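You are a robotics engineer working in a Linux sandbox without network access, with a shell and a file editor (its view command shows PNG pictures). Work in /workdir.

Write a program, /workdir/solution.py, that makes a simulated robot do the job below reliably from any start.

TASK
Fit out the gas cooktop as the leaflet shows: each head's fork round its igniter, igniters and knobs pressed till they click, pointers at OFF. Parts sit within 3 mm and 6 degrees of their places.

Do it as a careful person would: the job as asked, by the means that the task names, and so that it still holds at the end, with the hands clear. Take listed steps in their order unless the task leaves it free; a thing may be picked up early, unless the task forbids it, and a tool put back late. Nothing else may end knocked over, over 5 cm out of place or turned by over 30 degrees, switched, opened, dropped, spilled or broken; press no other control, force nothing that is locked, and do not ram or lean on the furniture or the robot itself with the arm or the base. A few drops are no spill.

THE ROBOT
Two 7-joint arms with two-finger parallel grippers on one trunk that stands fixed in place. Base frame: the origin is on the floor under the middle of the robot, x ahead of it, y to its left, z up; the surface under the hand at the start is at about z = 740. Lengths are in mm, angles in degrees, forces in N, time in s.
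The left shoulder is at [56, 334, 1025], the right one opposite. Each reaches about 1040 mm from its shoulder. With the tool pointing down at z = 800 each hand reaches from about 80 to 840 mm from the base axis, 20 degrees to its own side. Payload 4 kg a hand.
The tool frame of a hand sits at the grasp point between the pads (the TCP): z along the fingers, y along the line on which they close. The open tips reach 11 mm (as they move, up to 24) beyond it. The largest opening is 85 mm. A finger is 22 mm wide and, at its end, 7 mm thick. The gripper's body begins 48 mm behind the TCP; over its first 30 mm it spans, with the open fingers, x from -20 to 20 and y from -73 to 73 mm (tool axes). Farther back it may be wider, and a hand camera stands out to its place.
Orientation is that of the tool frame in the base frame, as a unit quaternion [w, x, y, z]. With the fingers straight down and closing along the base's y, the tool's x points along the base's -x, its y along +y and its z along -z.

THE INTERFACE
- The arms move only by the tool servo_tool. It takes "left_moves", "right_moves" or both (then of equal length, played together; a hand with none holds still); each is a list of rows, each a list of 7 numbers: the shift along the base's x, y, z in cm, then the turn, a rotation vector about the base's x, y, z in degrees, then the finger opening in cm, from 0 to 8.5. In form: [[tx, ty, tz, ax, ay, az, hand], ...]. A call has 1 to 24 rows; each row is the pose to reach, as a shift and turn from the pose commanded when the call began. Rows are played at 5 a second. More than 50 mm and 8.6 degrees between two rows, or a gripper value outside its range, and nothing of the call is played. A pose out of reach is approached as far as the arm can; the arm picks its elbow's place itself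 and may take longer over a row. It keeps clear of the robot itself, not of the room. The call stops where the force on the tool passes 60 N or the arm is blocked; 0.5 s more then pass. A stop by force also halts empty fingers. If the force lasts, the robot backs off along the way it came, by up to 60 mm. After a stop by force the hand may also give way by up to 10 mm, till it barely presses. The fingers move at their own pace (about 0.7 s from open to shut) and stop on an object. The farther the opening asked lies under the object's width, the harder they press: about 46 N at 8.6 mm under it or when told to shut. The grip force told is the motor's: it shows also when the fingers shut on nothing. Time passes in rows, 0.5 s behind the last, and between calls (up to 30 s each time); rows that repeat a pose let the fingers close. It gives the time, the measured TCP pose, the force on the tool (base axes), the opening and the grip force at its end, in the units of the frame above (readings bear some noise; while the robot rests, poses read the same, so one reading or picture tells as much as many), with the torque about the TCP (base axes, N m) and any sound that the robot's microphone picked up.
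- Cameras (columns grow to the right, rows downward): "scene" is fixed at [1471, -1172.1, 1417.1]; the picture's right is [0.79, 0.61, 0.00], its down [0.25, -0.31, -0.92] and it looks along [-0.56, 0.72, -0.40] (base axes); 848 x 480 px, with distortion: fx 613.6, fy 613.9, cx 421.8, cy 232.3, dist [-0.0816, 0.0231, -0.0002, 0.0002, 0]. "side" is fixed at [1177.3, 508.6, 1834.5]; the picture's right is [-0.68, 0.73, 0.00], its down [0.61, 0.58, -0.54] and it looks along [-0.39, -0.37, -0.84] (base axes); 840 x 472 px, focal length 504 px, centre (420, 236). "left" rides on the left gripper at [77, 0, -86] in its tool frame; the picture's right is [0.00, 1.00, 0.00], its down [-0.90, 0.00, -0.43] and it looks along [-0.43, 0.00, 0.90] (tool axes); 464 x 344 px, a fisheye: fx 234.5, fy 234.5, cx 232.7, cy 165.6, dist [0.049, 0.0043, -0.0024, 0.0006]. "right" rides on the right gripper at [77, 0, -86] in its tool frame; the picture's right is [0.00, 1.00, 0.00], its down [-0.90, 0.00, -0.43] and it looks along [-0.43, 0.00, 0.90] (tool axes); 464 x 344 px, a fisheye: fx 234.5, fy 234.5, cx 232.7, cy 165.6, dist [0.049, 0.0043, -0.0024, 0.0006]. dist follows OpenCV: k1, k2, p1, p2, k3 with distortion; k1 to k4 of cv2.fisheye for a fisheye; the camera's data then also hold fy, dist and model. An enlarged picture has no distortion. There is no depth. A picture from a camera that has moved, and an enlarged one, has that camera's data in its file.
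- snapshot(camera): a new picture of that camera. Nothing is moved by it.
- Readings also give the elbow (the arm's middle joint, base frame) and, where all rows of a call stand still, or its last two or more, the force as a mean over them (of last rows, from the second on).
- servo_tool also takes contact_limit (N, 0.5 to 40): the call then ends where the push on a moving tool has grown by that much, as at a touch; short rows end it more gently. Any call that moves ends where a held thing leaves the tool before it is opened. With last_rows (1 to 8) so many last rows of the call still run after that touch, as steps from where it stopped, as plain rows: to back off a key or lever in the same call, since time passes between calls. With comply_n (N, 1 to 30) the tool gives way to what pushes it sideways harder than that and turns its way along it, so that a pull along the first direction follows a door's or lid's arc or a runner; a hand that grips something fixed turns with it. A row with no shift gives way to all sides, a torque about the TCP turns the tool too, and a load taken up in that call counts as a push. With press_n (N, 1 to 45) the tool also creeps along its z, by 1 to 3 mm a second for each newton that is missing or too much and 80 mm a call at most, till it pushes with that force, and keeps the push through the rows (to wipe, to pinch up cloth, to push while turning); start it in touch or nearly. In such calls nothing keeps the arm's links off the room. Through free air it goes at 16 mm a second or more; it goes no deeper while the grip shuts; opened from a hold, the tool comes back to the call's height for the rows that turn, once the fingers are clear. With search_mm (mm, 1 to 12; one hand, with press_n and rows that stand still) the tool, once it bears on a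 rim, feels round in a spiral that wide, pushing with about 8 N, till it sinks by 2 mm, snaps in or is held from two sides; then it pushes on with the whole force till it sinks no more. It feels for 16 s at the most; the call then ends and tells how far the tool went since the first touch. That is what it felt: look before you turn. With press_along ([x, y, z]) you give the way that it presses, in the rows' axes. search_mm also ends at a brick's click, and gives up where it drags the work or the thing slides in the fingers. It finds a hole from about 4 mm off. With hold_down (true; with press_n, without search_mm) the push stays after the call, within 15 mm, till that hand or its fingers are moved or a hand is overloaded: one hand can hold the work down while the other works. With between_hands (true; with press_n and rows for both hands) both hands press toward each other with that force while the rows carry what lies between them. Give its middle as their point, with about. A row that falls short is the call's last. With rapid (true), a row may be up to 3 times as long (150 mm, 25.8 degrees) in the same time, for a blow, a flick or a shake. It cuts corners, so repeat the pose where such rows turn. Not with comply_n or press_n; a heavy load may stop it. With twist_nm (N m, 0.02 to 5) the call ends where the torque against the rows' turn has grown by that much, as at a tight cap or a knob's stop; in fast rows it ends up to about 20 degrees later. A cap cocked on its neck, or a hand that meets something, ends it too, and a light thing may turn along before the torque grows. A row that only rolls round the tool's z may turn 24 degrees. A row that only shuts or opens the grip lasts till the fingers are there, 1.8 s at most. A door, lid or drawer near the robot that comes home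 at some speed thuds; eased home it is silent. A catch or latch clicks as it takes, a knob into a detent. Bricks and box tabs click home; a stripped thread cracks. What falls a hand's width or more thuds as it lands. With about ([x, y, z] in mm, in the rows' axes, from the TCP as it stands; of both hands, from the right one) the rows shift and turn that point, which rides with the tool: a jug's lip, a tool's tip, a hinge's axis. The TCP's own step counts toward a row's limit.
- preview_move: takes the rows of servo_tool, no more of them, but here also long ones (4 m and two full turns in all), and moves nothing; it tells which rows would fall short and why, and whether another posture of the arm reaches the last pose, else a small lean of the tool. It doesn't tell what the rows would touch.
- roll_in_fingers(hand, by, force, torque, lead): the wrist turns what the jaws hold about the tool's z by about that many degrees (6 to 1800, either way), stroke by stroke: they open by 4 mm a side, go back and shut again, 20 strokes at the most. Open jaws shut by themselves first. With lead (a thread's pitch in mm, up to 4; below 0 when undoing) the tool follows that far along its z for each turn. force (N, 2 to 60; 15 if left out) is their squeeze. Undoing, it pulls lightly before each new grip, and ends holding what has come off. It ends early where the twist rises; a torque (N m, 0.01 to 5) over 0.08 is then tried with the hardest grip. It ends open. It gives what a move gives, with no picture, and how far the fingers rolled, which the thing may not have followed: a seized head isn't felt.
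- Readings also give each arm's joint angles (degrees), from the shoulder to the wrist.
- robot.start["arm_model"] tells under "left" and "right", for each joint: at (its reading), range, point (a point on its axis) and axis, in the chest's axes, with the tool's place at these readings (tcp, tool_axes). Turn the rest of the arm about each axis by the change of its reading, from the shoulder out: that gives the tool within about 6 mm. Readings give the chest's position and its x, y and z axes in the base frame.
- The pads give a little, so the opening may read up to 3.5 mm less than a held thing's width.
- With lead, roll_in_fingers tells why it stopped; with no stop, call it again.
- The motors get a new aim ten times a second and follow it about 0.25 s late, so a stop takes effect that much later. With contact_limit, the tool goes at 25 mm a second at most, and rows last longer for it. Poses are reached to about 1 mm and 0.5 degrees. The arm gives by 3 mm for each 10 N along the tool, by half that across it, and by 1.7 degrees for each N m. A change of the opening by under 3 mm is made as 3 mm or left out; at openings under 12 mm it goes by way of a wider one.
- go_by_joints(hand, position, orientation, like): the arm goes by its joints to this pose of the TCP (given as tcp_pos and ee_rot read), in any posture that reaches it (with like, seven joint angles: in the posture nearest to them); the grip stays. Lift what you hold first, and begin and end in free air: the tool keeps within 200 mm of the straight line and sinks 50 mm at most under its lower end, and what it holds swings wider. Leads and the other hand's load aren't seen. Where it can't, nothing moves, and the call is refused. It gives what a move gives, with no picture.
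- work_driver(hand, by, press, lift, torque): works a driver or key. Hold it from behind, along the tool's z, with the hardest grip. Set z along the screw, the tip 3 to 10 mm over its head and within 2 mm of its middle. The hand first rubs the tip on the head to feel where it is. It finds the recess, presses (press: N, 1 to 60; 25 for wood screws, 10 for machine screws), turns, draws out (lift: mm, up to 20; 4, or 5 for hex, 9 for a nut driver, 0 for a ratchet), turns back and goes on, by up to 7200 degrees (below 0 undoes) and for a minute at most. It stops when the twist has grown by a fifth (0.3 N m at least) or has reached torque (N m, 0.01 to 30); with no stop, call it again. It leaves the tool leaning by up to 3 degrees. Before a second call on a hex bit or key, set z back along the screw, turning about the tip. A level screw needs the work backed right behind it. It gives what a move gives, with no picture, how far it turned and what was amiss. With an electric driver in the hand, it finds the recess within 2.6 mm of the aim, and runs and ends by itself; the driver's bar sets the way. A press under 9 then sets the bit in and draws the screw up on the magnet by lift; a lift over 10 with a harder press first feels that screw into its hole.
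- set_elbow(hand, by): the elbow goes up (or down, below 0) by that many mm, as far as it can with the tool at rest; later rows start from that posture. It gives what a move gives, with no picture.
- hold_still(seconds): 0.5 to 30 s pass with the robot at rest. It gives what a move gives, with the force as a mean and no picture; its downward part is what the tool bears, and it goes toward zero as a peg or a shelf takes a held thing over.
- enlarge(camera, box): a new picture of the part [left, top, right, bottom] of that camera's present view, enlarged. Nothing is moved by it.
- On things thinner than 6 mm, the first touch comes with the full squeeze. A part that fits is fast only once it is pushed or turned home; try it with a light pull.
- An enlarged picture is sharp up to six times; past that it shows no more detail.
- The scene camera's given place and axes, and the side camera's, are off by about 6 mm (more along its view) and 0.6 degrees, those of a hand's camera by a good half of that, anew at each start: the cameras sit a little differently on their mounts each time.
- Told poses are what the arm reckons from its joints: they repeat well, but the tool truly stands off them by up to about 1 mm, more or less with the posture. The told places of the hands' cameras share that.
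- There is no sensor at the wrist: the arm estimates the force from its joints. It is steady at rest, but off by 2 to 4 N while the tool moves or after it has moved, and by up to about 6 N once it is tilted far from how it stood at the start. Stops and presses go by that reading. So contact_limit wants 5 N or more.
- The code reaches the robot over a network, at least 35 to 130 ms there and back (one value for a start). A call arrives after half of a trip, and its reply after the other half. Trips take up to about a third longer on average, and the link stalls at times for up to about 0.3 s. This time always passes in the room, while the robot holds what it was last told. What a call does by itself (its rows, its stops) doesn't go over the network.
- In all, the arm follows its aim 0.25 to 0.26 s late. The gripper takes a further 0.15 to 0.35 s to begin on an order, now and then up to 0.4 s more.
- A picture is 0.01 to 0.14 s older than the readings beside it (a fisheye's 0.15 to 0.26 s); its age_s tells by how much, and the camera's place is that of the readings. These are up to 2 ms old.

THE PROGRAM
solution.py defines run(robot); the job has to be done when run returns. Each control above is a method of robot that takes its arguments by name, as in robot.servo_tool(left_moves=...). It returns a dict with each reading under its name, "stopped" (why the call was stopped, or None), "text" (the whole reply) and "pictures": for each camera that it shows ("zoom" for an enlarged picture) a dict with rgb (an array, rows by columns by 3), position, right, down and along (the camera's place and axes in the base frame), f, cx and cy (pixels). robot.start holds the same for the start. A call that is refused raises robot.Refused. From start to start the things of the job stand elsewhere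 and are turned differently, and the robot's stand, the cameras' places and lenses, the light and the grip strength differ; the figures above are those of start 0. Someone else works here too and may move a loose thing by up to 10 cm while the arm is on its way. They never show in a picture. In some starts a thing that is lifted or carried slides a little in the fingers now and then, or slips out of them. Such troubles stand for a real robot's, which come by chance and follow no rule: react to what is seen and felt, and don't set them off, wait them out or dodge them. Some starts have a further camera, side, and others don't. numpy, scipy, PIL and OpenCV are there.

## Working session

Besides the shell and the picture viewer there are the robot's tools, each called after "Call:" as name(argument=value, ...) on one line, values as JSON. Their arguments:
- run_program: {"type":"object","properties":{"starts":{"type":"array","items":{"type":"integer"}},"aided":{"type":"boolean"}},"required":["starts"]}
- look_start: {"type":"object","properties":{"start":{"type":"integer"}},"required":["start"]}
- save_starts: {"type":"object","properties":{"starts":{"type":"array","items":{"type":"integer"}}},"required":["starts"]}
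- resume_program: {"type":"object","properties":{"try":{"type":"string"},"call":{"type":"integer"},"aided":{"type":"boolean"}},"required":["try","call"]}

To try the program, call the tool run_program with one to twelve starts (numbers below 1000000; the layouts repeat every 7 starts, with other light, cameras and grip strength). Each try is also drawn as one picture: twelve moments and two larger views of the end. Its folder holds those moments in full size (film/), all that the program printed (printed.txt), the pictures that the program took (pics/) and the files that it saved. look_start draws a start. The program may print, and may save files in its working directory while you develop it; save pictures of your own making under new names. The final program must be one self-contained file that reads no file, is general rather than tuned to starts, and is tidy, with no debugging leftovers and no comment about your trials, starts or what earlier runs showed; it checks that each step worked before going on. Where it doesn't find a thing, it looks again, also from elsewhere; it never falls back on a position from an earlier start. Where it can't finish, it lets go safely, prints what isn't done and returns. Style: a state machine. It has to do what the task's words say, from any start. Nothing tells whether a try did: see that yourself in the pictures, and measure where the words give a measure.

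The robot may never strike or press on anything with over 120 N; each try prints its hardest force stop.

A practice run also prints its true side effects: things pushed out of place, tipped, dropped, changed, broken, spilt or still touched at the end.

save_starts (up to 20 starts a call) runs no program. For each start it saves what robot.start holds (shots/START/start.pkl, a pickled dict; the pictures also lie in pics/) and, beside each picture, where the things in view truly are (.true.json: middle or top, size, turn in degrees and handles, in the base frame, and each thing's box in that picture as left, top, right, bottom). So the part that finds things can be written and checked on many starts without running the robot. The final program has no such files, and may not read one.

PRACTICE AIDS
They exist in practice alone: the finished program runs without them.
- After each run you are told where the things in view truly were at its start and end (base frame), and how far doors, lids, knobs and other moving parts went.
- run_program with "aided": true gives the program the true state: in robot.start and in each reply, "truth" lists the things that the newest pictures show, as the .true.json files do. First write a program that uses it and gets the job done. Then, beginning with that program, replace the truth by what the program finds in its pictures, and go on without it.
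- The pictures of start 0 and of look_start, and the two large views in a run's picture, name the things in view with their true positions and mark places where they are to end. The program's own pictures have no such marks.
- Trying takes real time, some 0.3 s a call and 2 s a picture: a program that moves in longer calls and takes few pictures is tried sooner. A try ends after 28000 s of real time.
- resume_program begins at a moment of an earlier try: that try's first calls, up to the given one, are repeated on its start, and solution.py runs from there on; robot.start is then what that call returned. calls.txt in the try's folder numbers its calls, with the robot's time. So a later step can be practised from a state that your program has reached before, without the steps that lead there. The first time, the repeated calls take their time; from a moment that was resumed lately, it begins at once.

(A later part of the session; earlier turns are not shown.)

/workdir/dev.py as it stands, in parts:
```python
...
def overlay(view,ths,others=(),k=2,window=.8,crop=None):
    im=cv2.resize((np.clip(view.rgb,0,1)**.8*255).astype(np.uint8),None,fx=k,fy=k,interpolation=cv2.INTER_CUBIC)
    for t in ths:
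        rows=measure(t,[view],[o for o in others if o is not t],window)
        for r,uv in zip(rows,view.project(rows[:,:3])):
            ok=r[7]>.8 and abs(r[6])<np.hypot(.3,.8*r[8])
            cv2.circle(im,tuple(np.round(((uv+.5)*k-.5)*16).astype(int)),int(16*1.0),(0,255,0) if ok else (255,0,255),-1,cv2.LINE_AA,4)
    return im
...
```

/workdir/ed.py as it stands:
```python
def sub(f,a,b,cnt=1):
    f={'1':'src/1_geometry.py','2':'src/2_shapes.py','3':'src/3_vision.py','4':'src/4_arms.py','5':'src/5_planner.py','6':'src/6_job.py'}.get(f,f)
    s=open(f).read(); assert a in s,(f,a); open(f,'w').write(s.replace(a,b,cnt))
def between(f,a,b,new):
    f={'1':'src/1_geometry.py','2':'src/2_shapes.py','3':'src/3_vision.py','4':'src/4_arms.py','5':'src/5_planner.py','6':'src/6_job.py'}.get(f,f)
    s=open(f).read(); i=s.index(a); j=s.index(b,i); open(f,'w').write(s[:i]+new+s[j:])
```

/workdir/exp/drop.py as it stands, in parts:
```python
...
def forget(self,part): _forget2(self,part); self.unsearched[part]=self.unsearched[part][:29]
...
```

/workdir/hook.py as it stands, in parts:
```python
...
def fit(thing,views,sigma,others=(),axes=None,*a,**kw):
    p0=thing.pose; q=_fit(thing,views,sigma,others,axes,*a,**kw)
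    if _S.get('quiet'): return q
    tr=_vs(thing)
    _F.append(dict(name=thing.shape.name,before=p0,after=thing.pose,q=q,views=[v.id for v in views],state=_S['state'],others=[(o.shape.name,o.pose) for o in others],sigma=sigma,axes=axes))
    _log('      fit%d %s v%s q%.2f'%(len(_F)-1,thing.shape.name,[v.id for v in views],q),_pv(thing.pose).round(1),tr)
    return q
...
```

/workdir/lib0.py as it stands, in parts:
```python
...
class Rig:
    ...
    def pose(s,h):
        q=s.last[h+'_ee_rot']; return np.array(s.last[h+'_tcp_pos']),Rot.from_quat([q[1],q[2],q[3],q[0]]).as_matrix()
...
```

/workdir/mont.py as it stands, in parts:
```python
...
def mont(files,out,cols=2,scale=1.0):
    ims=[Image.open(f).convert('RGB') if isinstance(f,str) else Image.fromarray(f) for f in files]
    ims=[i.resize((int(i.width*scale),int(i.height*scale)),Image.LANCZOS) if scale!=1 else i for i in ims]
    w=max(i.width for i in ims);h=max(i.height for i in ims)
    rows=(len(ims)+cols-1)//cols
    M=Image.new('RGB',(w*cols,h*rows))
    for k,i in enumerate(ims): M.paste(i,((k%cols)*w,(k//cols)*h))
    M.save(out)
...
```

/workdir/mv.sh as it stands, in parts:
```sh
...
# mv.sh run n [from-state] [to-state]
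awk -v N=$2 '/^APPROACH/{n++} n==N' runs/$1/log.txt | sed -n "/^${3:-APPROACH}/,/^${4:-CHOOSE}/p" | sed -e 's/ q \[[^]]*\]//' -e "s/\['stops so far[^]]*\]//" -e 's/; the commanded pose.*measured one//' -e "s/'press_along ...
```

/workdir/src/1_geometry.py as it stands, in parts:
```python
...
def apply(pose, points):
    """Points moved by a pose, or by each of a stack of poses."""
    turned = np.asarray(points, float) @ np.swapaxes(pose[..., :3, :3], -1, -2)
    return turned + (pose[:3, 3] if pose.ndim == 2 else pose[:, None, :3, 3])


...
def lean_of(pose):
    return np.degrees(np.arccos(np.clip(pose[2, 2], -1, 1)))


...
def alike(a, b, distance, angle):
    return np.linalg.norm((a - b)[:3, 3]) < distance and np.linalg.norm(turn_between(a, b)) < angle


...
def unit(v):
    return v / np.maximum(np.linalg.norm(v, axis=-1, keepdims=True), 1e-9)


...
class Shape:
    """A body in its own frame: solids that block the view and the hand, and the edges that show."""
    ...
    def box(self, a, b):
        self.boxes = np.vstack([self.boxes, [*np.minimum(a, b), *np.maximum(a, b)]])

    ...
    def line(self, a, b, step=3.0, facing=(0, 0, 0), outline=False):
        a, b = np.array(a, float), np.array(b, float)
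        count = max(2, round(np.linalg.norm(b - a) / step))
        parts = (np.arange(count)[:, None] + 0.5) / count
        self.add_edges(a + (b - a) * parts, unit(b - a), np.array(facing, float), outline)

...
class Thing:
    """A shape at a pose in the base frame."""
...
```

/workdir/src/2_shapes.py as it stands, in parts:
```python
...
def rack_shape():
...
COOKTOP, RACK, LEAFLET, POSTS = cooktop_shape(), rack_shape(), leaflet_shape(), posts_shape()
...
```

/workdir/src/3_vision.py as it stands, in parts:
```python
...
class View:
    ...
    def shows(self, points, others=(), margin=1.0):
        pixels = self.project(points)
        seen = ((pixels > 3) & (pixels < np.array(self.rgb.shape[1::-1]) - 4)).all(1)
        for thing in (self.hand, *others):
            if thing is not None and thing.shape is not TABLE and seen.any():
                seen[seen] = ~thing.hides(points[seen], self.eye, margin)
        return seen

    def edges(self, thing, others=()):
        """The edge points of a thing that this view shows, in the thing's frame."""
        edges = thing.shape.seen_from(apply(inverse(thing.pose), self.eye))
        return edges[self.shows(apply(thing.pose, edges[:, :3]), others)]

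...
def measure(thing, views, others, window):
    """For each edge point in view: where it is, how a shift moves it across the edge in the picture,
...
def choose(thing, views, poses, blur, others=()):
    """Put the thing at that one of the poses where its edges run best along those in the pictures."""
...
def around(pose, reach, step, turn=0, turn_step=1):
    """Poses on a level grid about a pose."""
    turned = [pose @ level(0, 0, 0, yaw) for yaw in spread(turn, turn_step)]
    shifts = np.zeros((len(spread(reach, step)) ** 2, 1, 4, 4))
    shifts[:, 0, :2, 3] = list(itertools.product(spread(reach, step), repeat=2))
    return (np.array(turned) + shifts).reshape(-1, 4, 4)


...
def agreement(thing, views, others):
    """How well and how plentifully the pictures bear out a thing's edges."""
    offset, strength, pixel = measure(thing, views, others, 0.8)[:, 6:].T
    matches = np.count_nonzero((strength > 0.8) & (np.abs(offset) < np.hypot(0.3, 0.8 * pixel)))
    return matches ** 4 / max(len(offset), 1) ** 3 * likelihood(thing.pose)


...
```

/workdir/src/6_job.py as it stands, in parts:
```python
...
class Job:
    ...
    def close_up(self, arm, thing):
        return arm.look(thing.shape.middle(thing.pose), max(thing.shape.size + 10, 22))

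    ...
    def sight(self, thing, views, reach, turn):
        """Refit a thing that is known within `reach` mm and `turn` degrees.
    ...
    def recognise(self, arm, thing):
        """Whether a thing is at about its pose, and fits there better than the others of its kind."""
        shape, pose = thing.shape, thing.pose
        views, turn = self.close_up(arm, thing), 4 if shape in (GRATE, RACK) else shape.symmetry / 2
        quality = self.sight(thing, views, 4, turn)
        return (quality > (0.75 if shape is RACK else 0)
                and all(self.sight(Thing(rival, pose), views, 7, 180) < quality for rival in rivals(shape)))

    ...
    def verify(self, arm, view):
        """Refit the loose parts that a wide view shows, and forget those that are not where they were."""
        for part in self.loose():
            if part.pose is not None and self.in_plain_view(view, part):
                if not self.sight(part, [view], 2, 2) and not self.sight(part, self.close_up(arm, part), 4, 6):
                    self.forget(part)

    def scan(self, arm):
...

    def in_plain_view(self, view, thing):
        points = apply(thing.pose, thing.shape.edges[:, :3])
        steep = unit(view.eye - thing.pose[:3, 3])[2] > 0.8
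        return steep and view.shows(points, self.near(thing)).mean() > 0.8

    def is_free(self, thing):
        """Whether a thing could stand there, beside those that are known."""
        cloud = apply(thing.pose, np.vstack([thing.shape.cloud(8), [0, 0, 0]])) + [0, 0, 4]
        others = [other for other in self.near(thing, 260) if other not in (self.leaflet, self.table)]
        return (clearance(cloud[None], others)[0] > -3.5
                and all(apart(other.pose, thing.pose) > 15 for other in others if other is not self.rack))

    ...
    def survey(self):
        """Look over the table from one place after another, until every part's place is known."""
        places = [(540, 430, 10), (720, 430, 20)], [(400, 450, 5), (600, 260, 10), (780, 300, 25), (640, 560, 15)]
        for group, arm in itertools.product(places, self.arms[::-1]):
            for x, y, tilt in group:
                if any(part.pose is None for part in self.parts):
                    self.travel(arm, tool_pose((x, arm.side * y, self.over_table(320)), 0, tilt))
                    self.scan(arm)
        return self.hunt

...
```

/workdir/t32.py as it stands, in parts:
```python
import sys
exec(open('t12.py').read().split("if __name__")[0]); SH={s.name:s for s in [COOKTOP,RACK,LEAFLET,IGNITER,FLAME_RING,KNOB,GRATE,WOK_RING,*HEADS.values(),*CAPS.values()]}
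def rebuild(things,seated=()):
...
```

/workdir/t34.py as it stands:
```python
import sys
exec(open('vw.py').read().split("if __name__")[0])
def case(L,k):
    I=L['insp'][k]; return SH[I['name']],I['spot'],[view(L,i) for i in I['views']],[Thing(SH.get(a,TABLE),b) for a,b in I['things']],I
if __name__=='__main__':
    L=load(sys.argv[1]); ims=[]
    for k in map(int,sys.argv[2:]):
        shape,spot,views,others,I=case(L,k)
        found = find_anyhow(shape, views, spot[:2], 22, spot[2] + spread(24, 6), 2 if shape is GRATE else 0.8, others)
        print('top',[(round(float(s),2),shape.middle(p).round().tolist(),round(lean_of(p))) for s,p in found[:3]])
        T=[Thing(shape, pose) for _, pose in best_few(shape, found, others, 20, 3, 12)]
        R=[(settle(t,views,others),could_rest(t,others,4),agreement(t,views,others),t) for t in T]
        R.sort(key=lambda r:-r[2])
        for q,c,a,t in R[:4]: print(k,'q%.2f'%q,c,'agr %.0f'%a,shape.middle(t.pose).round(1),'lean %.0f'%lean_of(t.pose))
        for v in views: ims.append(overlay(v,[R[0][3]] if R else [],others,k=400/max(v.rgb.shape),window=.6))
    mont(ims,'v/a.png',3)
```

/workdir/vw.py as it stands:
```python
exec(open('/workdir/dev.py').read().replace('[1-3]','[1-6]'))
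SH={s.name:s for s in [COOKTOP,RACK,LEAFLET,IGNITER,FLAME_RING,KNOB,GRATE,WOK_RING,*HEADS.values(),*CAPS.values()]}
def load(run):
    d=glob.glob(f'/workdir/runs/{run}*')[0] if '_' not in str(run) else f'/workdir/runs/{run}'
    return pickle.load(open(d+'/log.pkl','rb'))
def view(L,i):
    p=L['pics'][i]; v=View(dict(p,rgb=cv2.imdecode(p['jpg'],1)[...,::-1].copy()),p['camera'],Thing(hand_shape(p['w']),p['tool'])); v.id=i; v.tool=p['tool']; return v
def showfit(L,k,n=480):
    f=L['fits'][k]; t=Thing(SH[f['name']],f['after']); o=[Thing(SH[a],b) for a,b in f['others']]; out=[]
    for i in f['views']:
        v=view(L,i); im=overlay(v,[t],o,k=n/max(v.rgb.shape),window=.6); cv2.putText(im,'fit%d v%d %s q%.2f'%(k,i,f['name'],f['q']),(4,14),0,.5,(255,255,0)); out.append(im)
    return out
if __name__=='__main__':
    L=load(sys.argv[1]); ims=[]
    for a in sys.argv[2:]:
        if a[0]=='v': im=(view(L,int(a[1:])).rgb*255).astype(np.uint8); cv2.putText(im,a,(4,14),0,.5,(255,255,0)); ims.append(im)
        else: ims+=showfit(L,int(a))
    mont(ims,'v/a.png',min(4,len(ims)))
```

View /workdir/v/a.png

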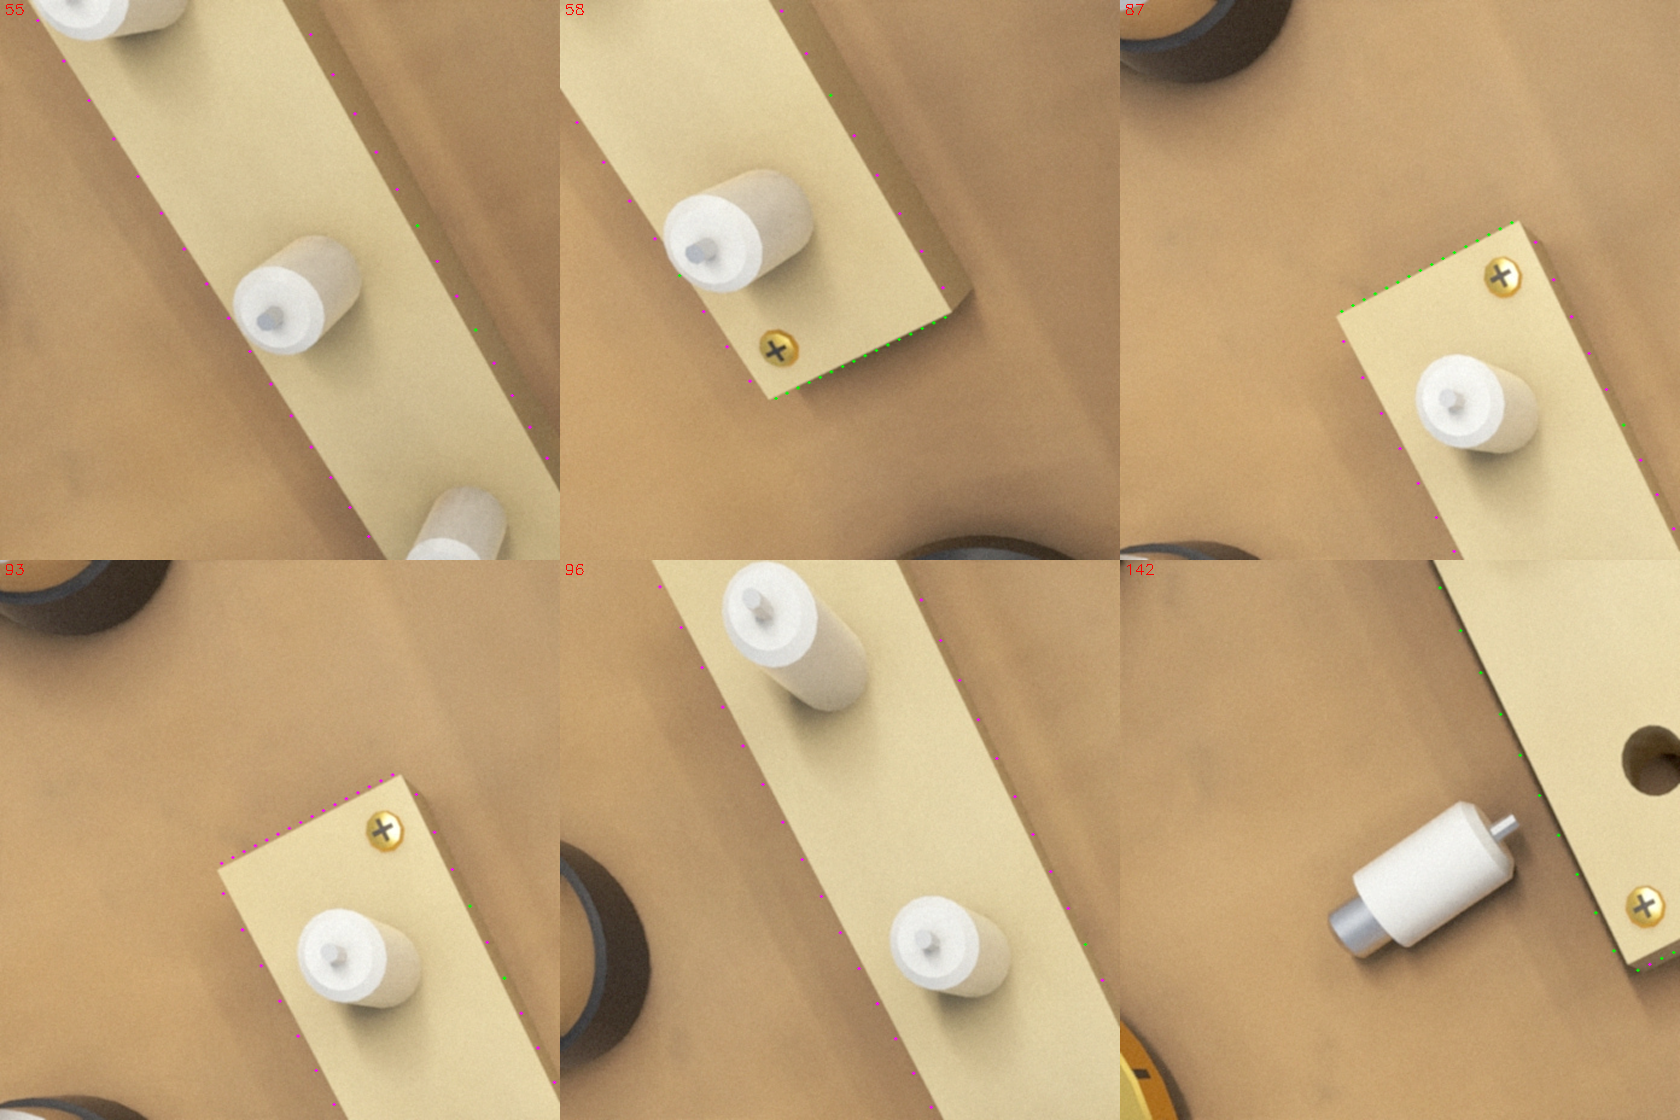

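```bash
cd /workdir && sed -i 's/SH={s.name:s for s in \[COOKTOP,/SH={s.name:s for s in [TABLE,COOKTOP,/' vw.py t32.py && cat > p.py <<'E'
from ed import *
between('2','def rack_shape','def leaflet_shape','''def rack_shape():
    s = Shape('rack', colour='light', probe=(9, 14), size=71, height=14, symmetry=180)
    for side in (-1, 1):
        s.box((-68, side * 4.5, 0), (68, side * 16, 14))
        for near, far in ((4.5, 40.5), (49.5, 68)):
            s.box((side * near, -16, 0), (side * far, 16, 14))
        s.line((-67, side * 16, 14), (67, side * 16, 14), step=6, outline=True)
        s.line((side * 68, -15, 14), (side * 68, 15, 14), step=2, outline=True)
    return s


''')
E
python3 p.py; python3 - <<'E'
import sys; sys.argv=['x']
from t34 import *
L=load('019_start33')
ims=showfit(L,7)
for run,k in (('019_start35',30),('019_start36',31),('019_start37',36),('019_start39',34),('019_start40',35)):
    M=load(run); f=M['fits'][k]; V=[view(M,i) for i in f['views']]; t=Thing(RACK,f['before']); t.pose[2,3]=740
    o=[Thing(SH[a],b) for a,b in f['others']]
    choose(t,V,around(t.pose,4,1),.6,o); q=fit(t,V,(2,2,1,.01,.01,3),o); print(q,t.pose[:3,3].round(1)); ims.append(overlay(V[0],[t],o,k=400/max(V[0].rgb.shape),window=.6))
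mont(ims,'v/a.png',3)
E
```

```text
1.0 [739.7 276.3 740.8]
1.0 [740.3 275.9 740.6]
1.0 [739.  275.1 741.2]
1.0 [739.8 273.9 741.1]
1.0 [740.1 276.1 741.2]
```

View /workdir/v/a.png

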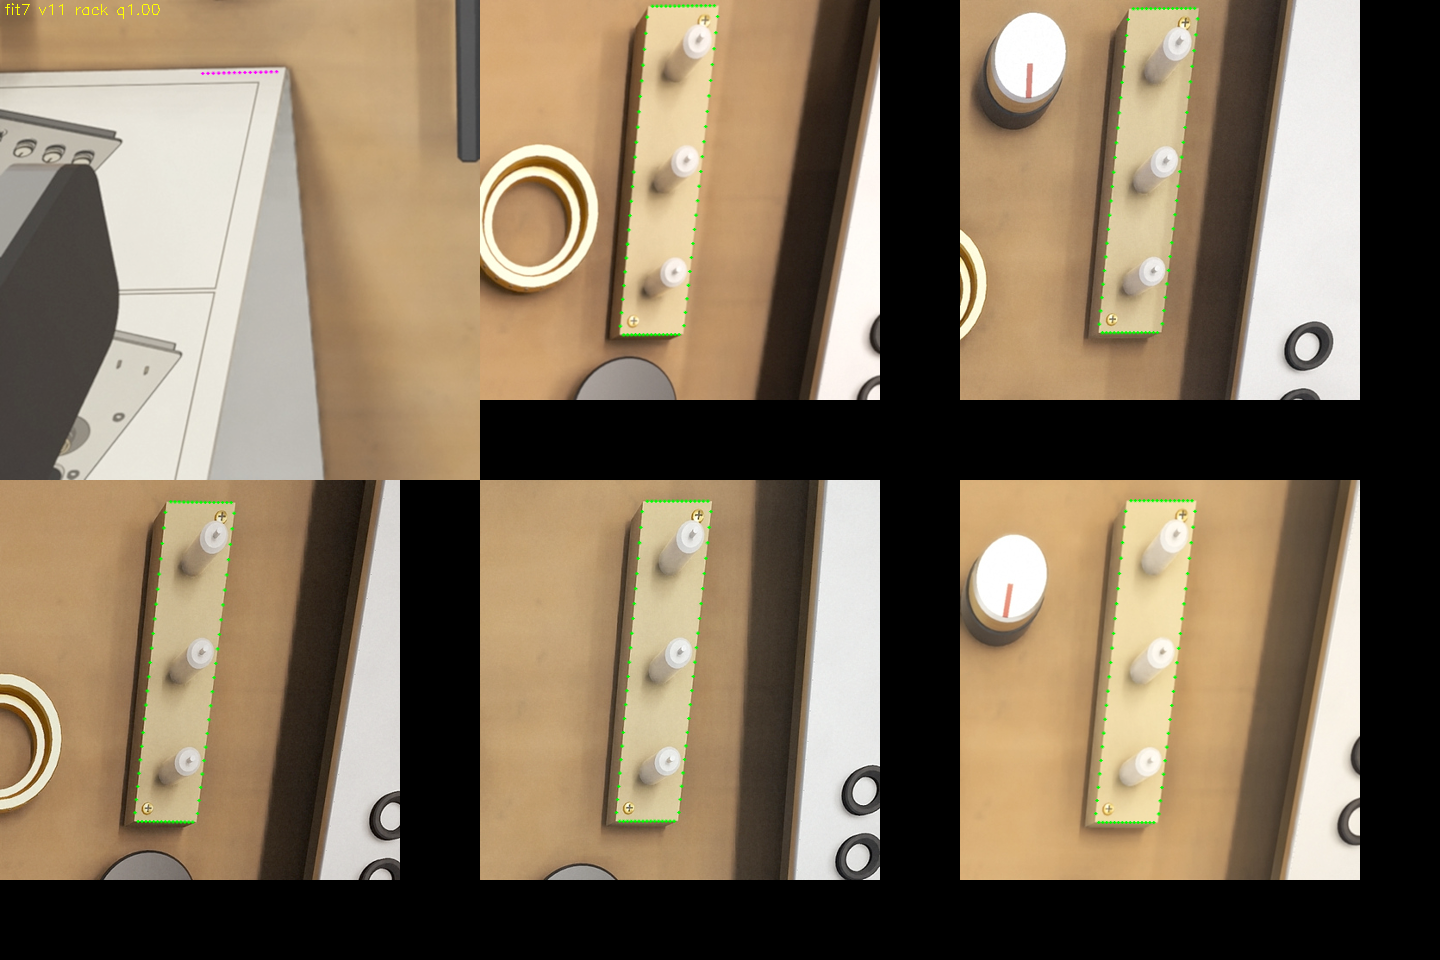

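```bash
cd /workdir && cat > p.py <<'E'
from ed import *
sub('6','''        return (quality > (0.75 if shape is RACK else 0)
''','''        return (quality > (0.75 if shape is RACK else 0) and self.share_in_view(views[0], thing) > 0.5
''')
between('6','    def in_plain_view','    def is_free','''    def share_in_view(self, view, thing):
        return view.shows(apply(thing.pose, thing.shape.edges[:, :3]), self.near(thing)).mean()

''')
sub('6','''            if part.pose is not None and self.in_plain_view(view, part):
                if not self.sight(part, [view], 2, 2) and not self.sight(part, self.close_up(arm, part), 4, 6):
                    self.forget(part)
''','''            if part.pose is None or unit(view.eye - part.pose[:3, 3])[2] < 0.8 or self.share_in_view(view, part) < 0.8:
                continue
            if not self.sight(part, [view], 2, 2) and not self.sight(part, self.close_up(arm, part), 4, 6):
                self.forget(part)
''')
sub('6','if any(part.pose is None for part in self.parts):\n                    self.travel','if any(thing.pose is None for thing in [*self.parts, self.rack]):\n                    self.travel')
E
python3 p.py; cat > tr.py <<'E'
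import sys,pickle
# truth of things of a name at a picture
L=pickle.load(open(f'runs/{sys.argv[1]}/log.pkl','rb'))
for i in sys.argv[3:]: print(i,[(t['centre'],t['yaw'],t.get('tilt')) for t in L['pics'][int(i)]['truth'] if sys.argv[2] in t['name']])
E
grep -E "^DROP|FORGET|INSPECT|^APPROACH" runs/019_start36/log.txt | sed -n 4,16p | cut -c1-170;  grep -E "^DROP|FORGET|INSPECT|^APPROACH" runs/019_start37/log.txt | sed -n 1,8p | cut -c1-170
```

```text
   INSPECT0 igniter [492. 128. 808.] v [42, 43, 44] True [491.6 129.1 787.3   0.    0.2] | vs truth [-0.4  0.1  0.8] yaw -2.0 tilt 0
APPROACH t=138 real=225 medium igniter / igniter / right lean 0 cost 0.0
APPROACH t=172 real=252 large igniter / igniter / left lean 0 cost 0.1
DROP igniter from [645. 174. 813.  84.   0.]
   FORGET igniter [615. 115. 818.  81.   0.]
   INSPECT1 igniter [681. 235. 799.] v [56, 57, 58] False
   INSPECT2 igniter [734. 235. 799.] v [59, 60, 61] False
   INSPECT3 igniter [654. 235. 799.] v [62, 63, 64] False
   INSPECT4 igniter [615. 115. 796.] v [65, 66, 67] False
   INSPECT5 igniter [698. 275. 745.] v [71, 72, 73] False
   INSPECT6 igniter [744. 275. 745.] v [74, 75, 76] False
   INSPECT7 igniter [430. 204. 790.] v [79, 80, 81] False
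   INSPECT8 igniter [564. 238. 781.] v [82, 83, 84] False
APPROACH t=73 real=133 medium igniter / igniter / left lean 0 cost 0.0
DROP igniter from [643. 231. 801.  84.   0.]
   FORGET igniter [597. 190. 810.  78.   0.]
   FORGET igniter [784. 273. 741.  90.   0.]
   INSPECT0 igniter [694. 275. 745.] v [50, 51, 52] False
   INSPECT1 igniter [671. 219. 754.] v [53, 54, 55] True [666.6 227.3 745.3   7.9  86.1] | vs truth [-65.6 -62.2 -16.6] yaw -2.1 tilt 0
   INSPECT2 igniter [783. 276. 763.] v [58, 59, 60] False
   INSPECT3 igniter [693. 270. 745.] v [61, 62, 63] False
```

```bash
cd /workdir && python3 tr.py 019_start36 igniter 54 300; grep -E "^DROP|FORGET|INSPECT|^APPROACH" runs/019_start36/log.txt | sed -n 17,32p | cut -c1-120; python3 vw.py 019_start36 v54 v55 v69 v70
```

```text
54 [([785.0, 275.0, 763.0], 90.0, 0), ([507.0, 117.0, 804.0], 76.0, 0)]
300 [([537.0, -93.0, 804.0], -173.0, 0), ([507.0, 117.0, 804.0], 76.0, 0)]
   INSPECT9 igniter [764. 115. 790.] v [87, 88, 89] False
   INSPECT10 igniter [708. 115. 790.] v [90, 91, 92] False
   INSPECT11 igniter [431. -90. 781.] v [95, 96] False
   INSPECT12 igniter [399. -80. 781.] v [97] False
   INSPECT13 igniter [696. 271. 745.] v [101, 102, 103] False
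   INSPECT14 igniter [742. 278. 745.] v [104, 105, 106] False
   INSPECT15 igniter [802. 279. 754.] v [109, 110, 111] False
   INSPECT16 igniter [870. 212. 754.] v [112, 113, 114] False
   INSPECT17 igniter [531. 375. 745.] v [117, 118, 119] False
   INSPECT18 igniter [470. 385. 790.] v [120, 121, 122] False
   INSPECT19 igniter [880.  40. 790.] v [125, 126, 127] False
   INSPECT20 igniter [868.  -6. 772.] v [128, 129, 130] False
APPROACH t=730 real=1257 small igniter / igniter / left lean 0 cost 0.0
DROP igniter from [739. 200. 810.  85.   0.]
   FORGET igniter [707. 148. 822.  82.   0.]
   INSPECT21 igniter [683. 266. 754.] v [135, 136, 137] False
```

View /workdir/v/a.png

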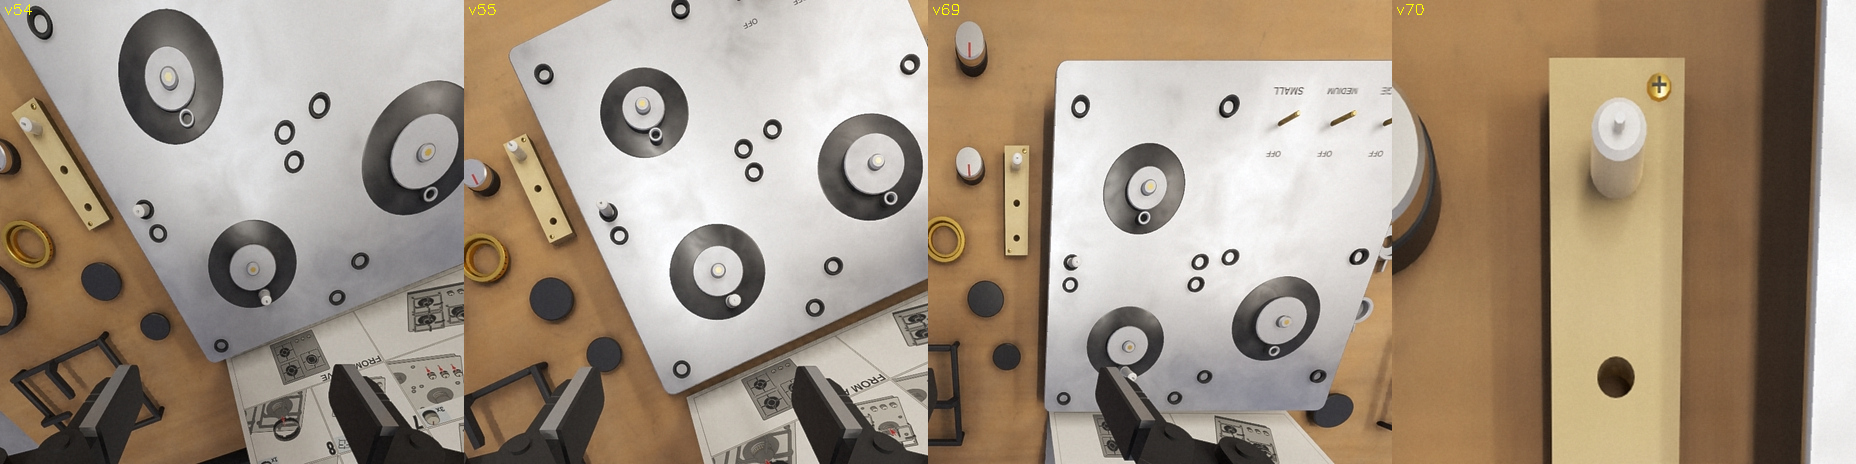

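```bash
cd /workdir && python3 - <<'E'
import pickle,numpy as np,glob,re
for run in sorted(glob.glob('runs/019*')):
    L=pickle.load(open(run+'/log.pkl','rb')); used={i for I in L['insp'] for i in I['views']}
    H=[i for i,p in enumerate(L['pics']) if p['state']=='hunt' and i not in used and p['f']<700]
    seq=[]; out=[]
    for k,I in enumerate(L['insp']):
        if not I['views']: continue
        h=[i for i in H if i<I['views'][0]][-2:]
        seq.append((k,h,I))
        if I['pose'] is not None:
            same=[s for s in seq if s[2]['name']==I['name']]
            if len(same)>1: print(run[5:],I['name'],'found by',k,'at',I['pose'][:3,3].round(),'lean %.0f'%np.degrees(np.arccos(I['pose'][2,2])),'after',len(same),'hunt views',sorted({tuple(s[1]) for s in same})[-6:])
            seq=[s for s in seq if s[2]['name']!=I['name']]
E
grep -E "^DROP|FORGET|INSPECT|^APPROACH|^DRAG" runs/019_start36/log.txt | grep -A12 "DROP medium head" | cut -c1-150
```

```text
019_start33 igniter found by 21 at [696. 329. 745.] lean 89 after 21 hunt views [(89, 90), (98, 99), (106, 107), (114, 115), (123, 124), (138, 139)]
019_start33 igniter found by 23 at [732. 186. 791.] lean 90 after 2 hunt views [(158, 159)]
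019_start35 igniter found by 3 at [487. 103. 792.] lean 85 after 4 hunt views [(37, 38)]
019_start35 igniter found by 9 at [738. 224. 745.] lean 90 after 3 hunt views [(92, 93)]
019_start35 igniter found by 11 at [738. 224. 745.] lean 89 after 2 hunt views [(104, 105)]
019_start35 igniter found by 14 at [738. 224. 745.] lean 89 after 2 hunt views [(119, 120)]
019_start35 igniter found by 18 at [738. 224. 744.] lean 88 after 2 hunt views [(140, 141)]
019_start35 igniter found by 20 at [738. 224. 745.] lean 89 after 2 hunt views [(149, 150)]
019_start35 igniter found by 22 at [738. 224. 745.] lean 89 after 2 hunt views [(158, 159)]
019_start35 igniter found by 24 at [738. 224. 745.] lean 90 after 2 hunt views [(167, 168)]
019_start36 igniter found by 23 at [743. 217. 791.] lean 90 after 23 hunt views [(93, 94), (98, 99), (107, 108), (115, 116), (123, 124), (133, 134)]
019_start37 igniter found by 1 at [667. 227. 745.] lean 86 after 2 hunt views [(47, 48)]
019_start37 igniter found by 33 at [745. 328. 746.] lean 89 after 32 hunt views [(123, 124), (133, 134), (147, 148), (155, 156), (163, 164), (171, 172)]
019_start37 knob found by 50 at [ 891. -187.  756.] lean 98 after 13 hunt views [(275, 276), (284, 285), (288, 289), (294, 295), (302, 303), (310, 311)]
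019_start38 igniter found by 12 at [776. 325. 745.] lean 89 after 12 hunt views [(63, 64), (77, 78), (85, 86), (92, 93), (100, 101)]
019_start38 flame ring found by 33 at [400. 115. 798.] lean 99 after 18 hunt views [(190, 191), (198, 199), (206, 207), (214, 215), (223, 224), (232, 233)]
019_start38 medium cap found by 37 at [605. 305. 740.] lean 0 after 4 hunt views [(238, 239)]
019_start38 flame ring found by 44 at [639. 288. 760.] lean 167 after 7 hunt views [(253, 254), (264, 265), (270, 271)]
019_start38 medium cap found by 49 at [605. 305. 740.] lean 4 after 5 hunt views [(275, 276), (289, 290)]
019_start38 small cap found by 55 at [571. 298. 752.] lean 180 after 5 hunt views [(327, 328), (341, 342)]
019_start40 large cap found by 2 at [ 527. -237.  770.] lean 71 after 2 hunt views [(107, 108)]
DROP medium head from [532.  51. 846.  90.   0.]
   FORGET medium head [517.  84. 849.  90.   0.]
   INSPECT24 medium head [434.  89. 808.] v [167, 168, 169] True [424.6 103.  791.    8.8 104.5] | vs truth [-97.5  65.5  -1.4] yaw -81.2 tilt 0
DRAG t=989 real=1597 drag [ -0. -40.   0.] / medium head / right lean 105 cost 0.0
   FORGET medium head [425. 103. 791.   9. 105.]
   INSPECT25 medium head [427.  99. 781.] v [172, 173] True [425.2 118.2 793.6 -26.  103.7] | vs truth [-98.   79.9  -3.5] yaw -116.0 tilt 0
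APPROACH t=1084 real=1729 relay / medium head / left lean 104 cost 5.9
   FORGET medium head [425. 118. 794. -26. 104.]
   INSPECT26 medium head [427.  81. 781.] v [177, 178] False
   INSPECT27 medium head [428. 170. 790.] v [179, 180, 181] False
   INSPECT28 medium head [425. 170. 790.] v [182, 183, 184] False
   INSPECT29 medium head [431. 118. 750.] v [185] False
   INSPECT30 medium head [433. 162. 808.] v [188, 189, 190] False
```

```bash
cd /workdir && cat > t35.py <<'E'
import sys; sys.argv=['x']
from t34 import *
ims=[]
for run in sorted(glob.glob('runs/019*')):
    L=load(run[5:]); row=[]; last=None
    for k,I in enumerate(L['insp']):
        if I['pose'] is None: continue
        if last is not None and alike(last,I['pose'],3,360): continue
        last=I['pose']
        shape,spot,views,others,I=case(L,k); t=Thing(shape,I['pose'])
        off,st,px=measure(t,views,others,.8)[:,6:].T; m=(st>.8)&(np.abs(off)<np.hypot(.3,.8*px))
        per=[]
        for v in views:
            o,s,p=measure(t,[v],others,.8)[:,6:].T; per.append(((s>.8)&(np.abs(o)<np.hypot(.3,.8*p))).mean() if len(o) else np.nan)
        row.append('%d:%s l%.0f a%.0f q%.2f n%d'%(k,shape.name[-6:],lean_of(t.pose),agreement(t,views,others),m.mean(),len(m)))
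        if m.mean()<.72: 
            im=overlay(views[0],[t],others,k=380/max(views[0].rgb.shape),window=.6); cv2.putText(im,run[-2:]+' '+row[-1],(4,14),0,.5,(255,0,0)); ims.append(im)
    print(run[-2:],' | '.join(row))
mont(ims,'v/a.png',4)
E
python3 t35.py
```

```text
33 20:um cap l0 a266 q0.87 n457 | 21:gniter l89 a133 q0.72 n491 | 23:gniter l90 a141 q0.74 n461 | 24:e head l12 a405 q0.91 n596 | 25:e ring l0 a464 q0.89 n732 | 26:um cap l1 a191 q0.80 n458 | 27:grate l0 a613 q0.88 n1044
35 3:gniter l85 a110 q0.70 n457 | 4:gniter l90 a223 q0.83 n481 | 5:gniter l88 a176 q0.78 n471 | 25:m head l38 a280 q0.85 n530 | 26:e head l0 a536 q0.97 n597 | 27:l head l11 a287 q0.89 n459 | 28:e ring l1 a521 q0.94 n681 | 29:e ring l1 a350 q0.86 n633 | 30:e ring l0 a405 q0.88 n660 | 40:knob l1 a270 q0.94 n343 | 41:knob l175 a61 q0.76 n234 | 42:knob l0 a296 q0.99 n304 | 43:knob l0 a247 q0.96 n292 | 44:grate l0 a864 q0.95 n1050 | 45:k ring l1 a342 q0.82 n761
36 0:gniter l0 a117 q0.87 n205 | 23:gniter l90 a280 q0.88 n465 | 24:m head l105 a95 q0.65 n576 | 25:m head l104 a66 q0.68 n320 | 46:l head l0 a354 q0.94 n459 | 47:knob l2 a127 q0.81 n292 | 48:grate l16 a750 q0.92 n1031 | 49:k ring l12 a478 q0.89 n771
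37 1:gniter l86 a94 q0.71 n360 | 33:gniter l89 a318 q0.90 n492 | 34:m head l12 a289 q0.86 n531 | 35:l head l1 a409 q0.97 n459 | 36:e ring l17 a451 q0.89 n719 | 37:ge cap l67 a219 q0.76 n653 | 50:knob l98 a37 q1.00 n38 | 51:grate l0 a905 q0.96 n1049 | 52:grate l0 a693 q0.91 n1030 | 53:grate l0 a698 q0.91 n1029
38 0:gniter l90 a183 q0.79 n471 | 12:gniter l89 a225 q0.84 n459 | 13:e head l54 a280 q0.77 n786 | 14:l head l1 a295 q0.90 n459 | 15:l head l2 a190 q0.80 n459 | 33:e ring l99 a103 q0.69 n463 | 37:um cap l0 a138 q0.74 n457 | 44:e ring l167 a91 q0.63 n718 | 49:um cap l4 a70 q0.66 n368 | 50:e ring l0 a464 q0.89 n732 | 55:ll cap l180 a189 q0.86 n431 | 56:ll cap l1 a81 q0.68 n374 | 57:knob l0 a153 q0.80 n367 | 58:knob l0 a177 q0.84 n348 | 59:knob l1 a255 q0.96 n304 | 60:knob l0 a177 q0.85 n345 | 61:grate l0 a592 q0.87 n1047 | 62:grate l9 a536 q0.85 n1043
39 0:gniter l0 a108 q0.85 n204 | 1:gniter l89 a141 q0.73 n485 | 2:e head l0 a597 q1.00 n597 | 3:e ring l18 a345 q0.83 n715 | 4:um cap l1 a286 q0.89 n458 | 5:knob l1 a263 q0.98 n290 | 6:grate l0 a923 q0.97 n1031 | 7:grate l12 a573 q0.86 n1049 | 8:grate l0 a749 q0.92 n1047 | 9:k ring l0 a591 q0.94 n756
40 0:l head l1 a304 q0.90 n459 | 2:ge cap l71 a250 q0.80 n600 | 3:knob l2 a221 q0.93 n290 | 4:knob l1 a221 q0.93 n290 | 5:knob l89 a242 q0.82 n547 | 9:grate l16 a789 q0.94 n1032 | 10:grate l11 a352 q0.76 n1040 | 11:grate l16 a673 q0.90 n1036 | 12:k ring l0 a492 q0.90 n753
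```

View /workdir/v/a.png

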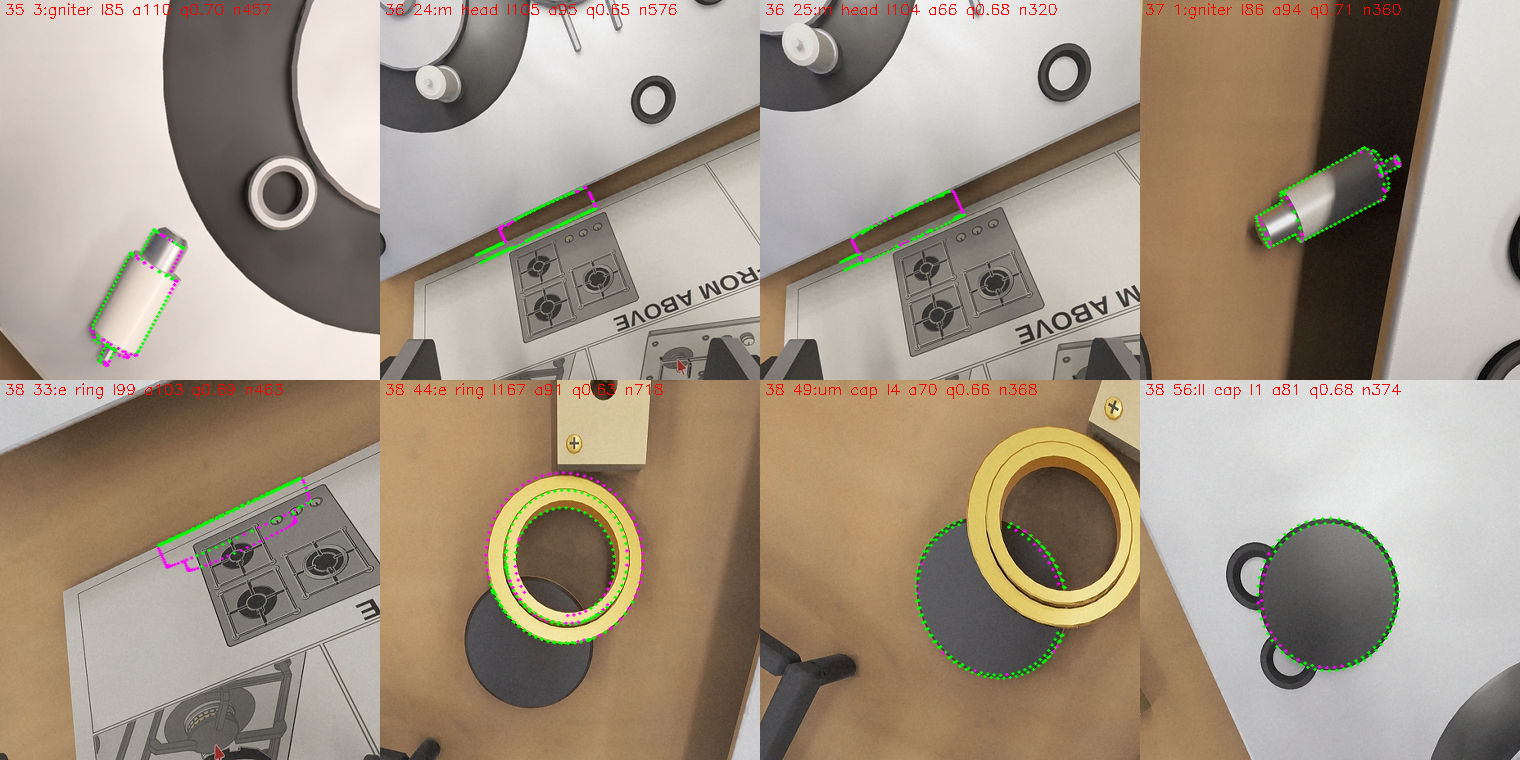

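```bash
cd /workdir && f() { sed -e 's/ err.* q / q /' -e 's/; the commanded pose.*//' | tr -s ' ' | cut -c1-190; }; sed -n 505,522p runs/019_start36/log.txt | f; echo; grep -n -B14 -m1 "leant" runs/019_start37/log.txt | f; python3 -c "
import pickle;s=pickle.load(open('shots/0/start.pkl','rb'));print(s['arm_model']['left']['range'])"
```

```text
CHOOSE_MOVE t=1084 real=1726
APPROACH t=1084 real=1729 relay / medium head / left lean 104 cost 5.9
 #435 1097.9 l n7 [439.6 118.7 879.9] h1 t6 q [ 36. 25. 7. 109. 0. 41. -32.] el [ 208. 229. 1405.] 
 fit121 medium head v[174] q0.41 [429.9 113.1 793.4 -28.7 103.7] | vs truth [-93.3 74.5 -4. ] yaw -118.7 tilt 0
 FORGET medium head [425. 118. 794. -26. 104.]
HUNT t=1098 real=1736
 #437 1102.0 l n15 [ 540.1 430.4 1060.3] h0 t10 q [-2. 18. 15. 83. -8. 70. 18.] el [ 192. 341. 1424.] 
 #438 1106.6 r n20 [394.9 74.8 993.8] h50 t0 q [46. 32. -8. 73. 5. 75. -4.] el [ 220. -175. 1382.] 
 #440 1109.1 r n9 [381. -18.1 959.4] h25 t12 q [ 46. 17. -2. 105. 6. 47. -26.] el [ 148. -248. 1428.] 
 #442 1142.8 r n18 [ 540.9 -430.1 1059.1] h-0 t10 q [ 1. 18. 20. 84. -10. 70. 20.] el [ 194. -333. 1424.] 
 #443 1146.7 l n16 [403. 92.1 878.4] h-25 t0 q [ 34. 26. -1. 107. 0. 47. -10.] el [ 217. 231. 1402.] 
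 #445 1149.6 l n11 [397.4 140.3 870.3] h-0 t0 q [ 33. 24. 6. 113. -3. 43. -26.] el [ 206. 240. 1409.] 
 INSPECT26 medium head [427. 81. 781.] v [177, 178] False
 #447 1164.3 l n9 [403.9 182. 887.9] h-25 t0 q [ 23. 21. 0. 114. 0. 45. 2.] el [ 199. 276. 1418.] 
 #449 1166.7 l n8 [399.6 229.1 878.8] h-0 t0 q [ 23. 20. 9. 118. -5. 43. -11.] el [ 195. 279. 1420.] 
 #451 1171.6 l n20 [398.9 277.7 914.9] h-75 t35 q [-53. 24. -40. 125. -31. 41. 116.] el [ 154. 467. 1411.] ['the left upper arm leant on something, up to 45 N', 'hardest press of base, trunk
 #452 1173.6 l n6 [400.6 283.2 909.8] h-75 t34 q [-49. 23. -34. 125. -34. 41. 119.] el [ 159. 455. 1414.] stopped in row 2 (left hand): the arm was blocked (upper arm on something outside)
 #453 1175.5 l n6 [398.4 279.6 837.2] h-75 t35 q [-48. 36. -35. 129. -35. 26. 126.] el [ 218. 517. 1367.] ['hardest press of base, trunk or arm so far: 79 N', 'stops so far: 1']

86- #64 88.5 l n4 [690.1 275.9 805.5] h-5 t10 q [ 10. 50. 9. 75. -10. 45. 8.] el [ 382. 281. 1292.] 
87- #65 90.4 l n7 {'contact_limit': 8} [690.6 275.9 781.4] h-5 t10 q [ 10. 52. 9. 76. -10. 42. 8.] el [ 390. 280. 1281.] 
88- #66 91.6 l n1 [691.1 275. 781.5] h-5 t10 q [ 10. 52. 9. 76. -11. 42. 8.] el [ 390. 280. 1281.] 
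89- #67 93.8 l n8 [690.3 276. 797.9] h-5 t10 q [ 10. 51. 9. 76. -10. 44. 7.] el [ 384. 281. 1289.] 
90- fit66 igniter v[46] q0.95 [693.6 275.8 763.2 90.1 0.6] | vs truth [-46.6 0.7 16.7] yaw 0.1 tilt 0
91- held True [-0.1 -1.33 2.55 -0.48 0.04 0.07]
92-CARRY t=94 real=143
93-DROP igniter from [643. 231. 801. 84. 0.]
94- held False [-0.1 -1.33 2.55 -0.48 0.04 0.07]
95-PUT_BACK t=96 real=145
96- #70 97.4 l n1 [593.5 190.7 843.3] h-18 t10 q [19. 38. 7. 93. -8. 40. 10.] el [ 310. 250. 1354.] 
97- #71 99.2 l n6 [593.4 191.4 913.5] h-18 t10 q [19. 33. 8. 88. -7. 50. 9.] el [ 278. 259. 1378.] 
98- FORGET igniter [597. 190. 810. 78. 0.]
99-HUNT t=99 real=146
100: #72 103.2 l n14 [560.4 390.9 903.4] h-50 t35 q [-54. 38. -41. 104. -16. 35. 84.] el [ 206. 540. 1359.] ['the left upper arm leant on something, up to 46 N']
[[-175.0, 175.0], [-126.0, 126.0], [-175.0, 175.0], [2.0, 145.0], [-175.0, 175.0], [-117.0, 117.0], [-175.0, 175.0]]
```

```bash
cd /workdir && awk '/APPROACH t=464/,/^HUNT/' runs/019_start35/log.txt | sed -e 's/ err.* q / q /' | tr -s ' ' | cut -c1-170; awk '/APPROACH t=940/,/^HUNT/' runs/019_start40/log.txt | sed -e 's/ q \[.*\] el/ el/' | tr -s ' ' | cut -c1-200
```

```text
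APPROACH t=464 real=642 relay / igniter / left lean 88 cost 4.7
 #228 479.8 l n25 [735.9 250.7 838.4] h96 t0 q [ 15. 64. 28. 41. -26. 79. -92.] el [ 427. 240. 1209.] 
 #229 482.1 l n9 [735.2 250.3 837.8] h96 t28 q [ -1. 62. 13. 50. -41. 75. -75.] el [ 431. 341. 1223.] 
 fit87 igniter v[85] q0.46 [738. 225.1 746.2 -4.2 88.1] | vs truth [-0.8 2.5 0.8] yaw -0.2 tilt 90
 FORGET igniter [738. 224. 745. -4. 88.]
HUNT t=482 real=649
APPROACH t=940 real=1307 relay / knob / left lean 89 cost 4.0
 #474 958.3 l n14 [691.9 253.1 835.7] h-43 t49 err [0.3 0.4 0.3] 0.3 F [-0.5, -2.8, -3.4] w 45.1 0.1 el [ 334. 566. 1239.] ['stops so far: 1']
 fit158 knob v[170] q0.94 [ 718.6 227.5 755.6 -164.2 89.1] | vs truth [-0.5 1.1 -2.2] yaw -31.2 tilt 90
CHOOSE_MOVE t=958 real=1315
APPROACH t=958 real=1324 relay / knob / left lean 89 cost 3.9
 #476 964.3 l n10 [691.3 252.8 834.2] h-43 t49 err [ 0.1 -0.3 0.7] 0.2 F [-1.0, -2.0, -2.1] w 45.1 0.0 el [ 335. 565. 1240.] ['stops so far: 1']
 fit159 knob v[171] q0.96 [ 718.8 227.6 755.4 -157.2 89.1] | vs truth [-0.3 1.1 -2.4] yaw -24.2 tilt 90
CHOOSE_MOVE t=964 real=1327
APPROACH t=964 real=1332 relay / knob / left lean 89 cost 3.8
 #478 969.7 l n10 [691.7 253.3 834.2] h-43 t49 err [0.3 0.1 0.9] 0.2 F [-0.7, -1.2, -3.9] w 45.1 0.0 el [ 335. 568. 1237.] ['stops so far: 1']
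 fit160 knob v[172] q0.93 [ 718.7 227.4 755.3 -158.3 89.1] | vs truth [-0.4 1. -2.5] yaw -25.3 tilt 90
GRASP t=970 real=1335
 #480 971.4 l n5 [691.2 252.7 813.8] h-43 t50 err [-0. -0.2 1.5] 0.5 F [0.8, -1.9, -5.0] w 45.1 0.0 el [ 341. 580. 1214.] ['stops so far: 1']
 #481 972.8 l n4 [691.5 253.1 801.5] h-43 t49 err [ 0.3 0.2 -0.8] 0.2 F [-0.7, -2.1, -4.6] w 45.1 0.1 el [ 346. 580. 1205.] ['stops so far: 1']
 #482 975.0 l n9 {'contact_limit': 8} [691.9 253. 777.1] h-44 t49 err [ 0.7 0.1 13.9] 0.4 F [-0.7, -3.0, -2.3] w 45.1 0.0 el [ 354. 588. 1180.] stopped in row 8 (left hand): the force on the tool chan
PUT_BACK t=975 real=1337
 #483 975.8 l n1 [692.1 253.1 777.1] h-44 t49 err [0.2 0.1 0. ] 0.0 F [-0.4, -3.2, -2.8] w 45.1 0.1 el [ 354. 588. 1180.] ['stops so far: 1']
 #484 977.6 l n6 [691.7 253.3 847.6] h-44 t49 err [-0.4 0.2 0.5] 0.4 F [-0.1, -1.0, -3.7] w 45.1 0.1 el [ 329. 562. 1250.] ['stops so far: 1']
 FORGET knob [ 719. 227. 755. -158. 89.]
HUNT t=978 real=1339
```

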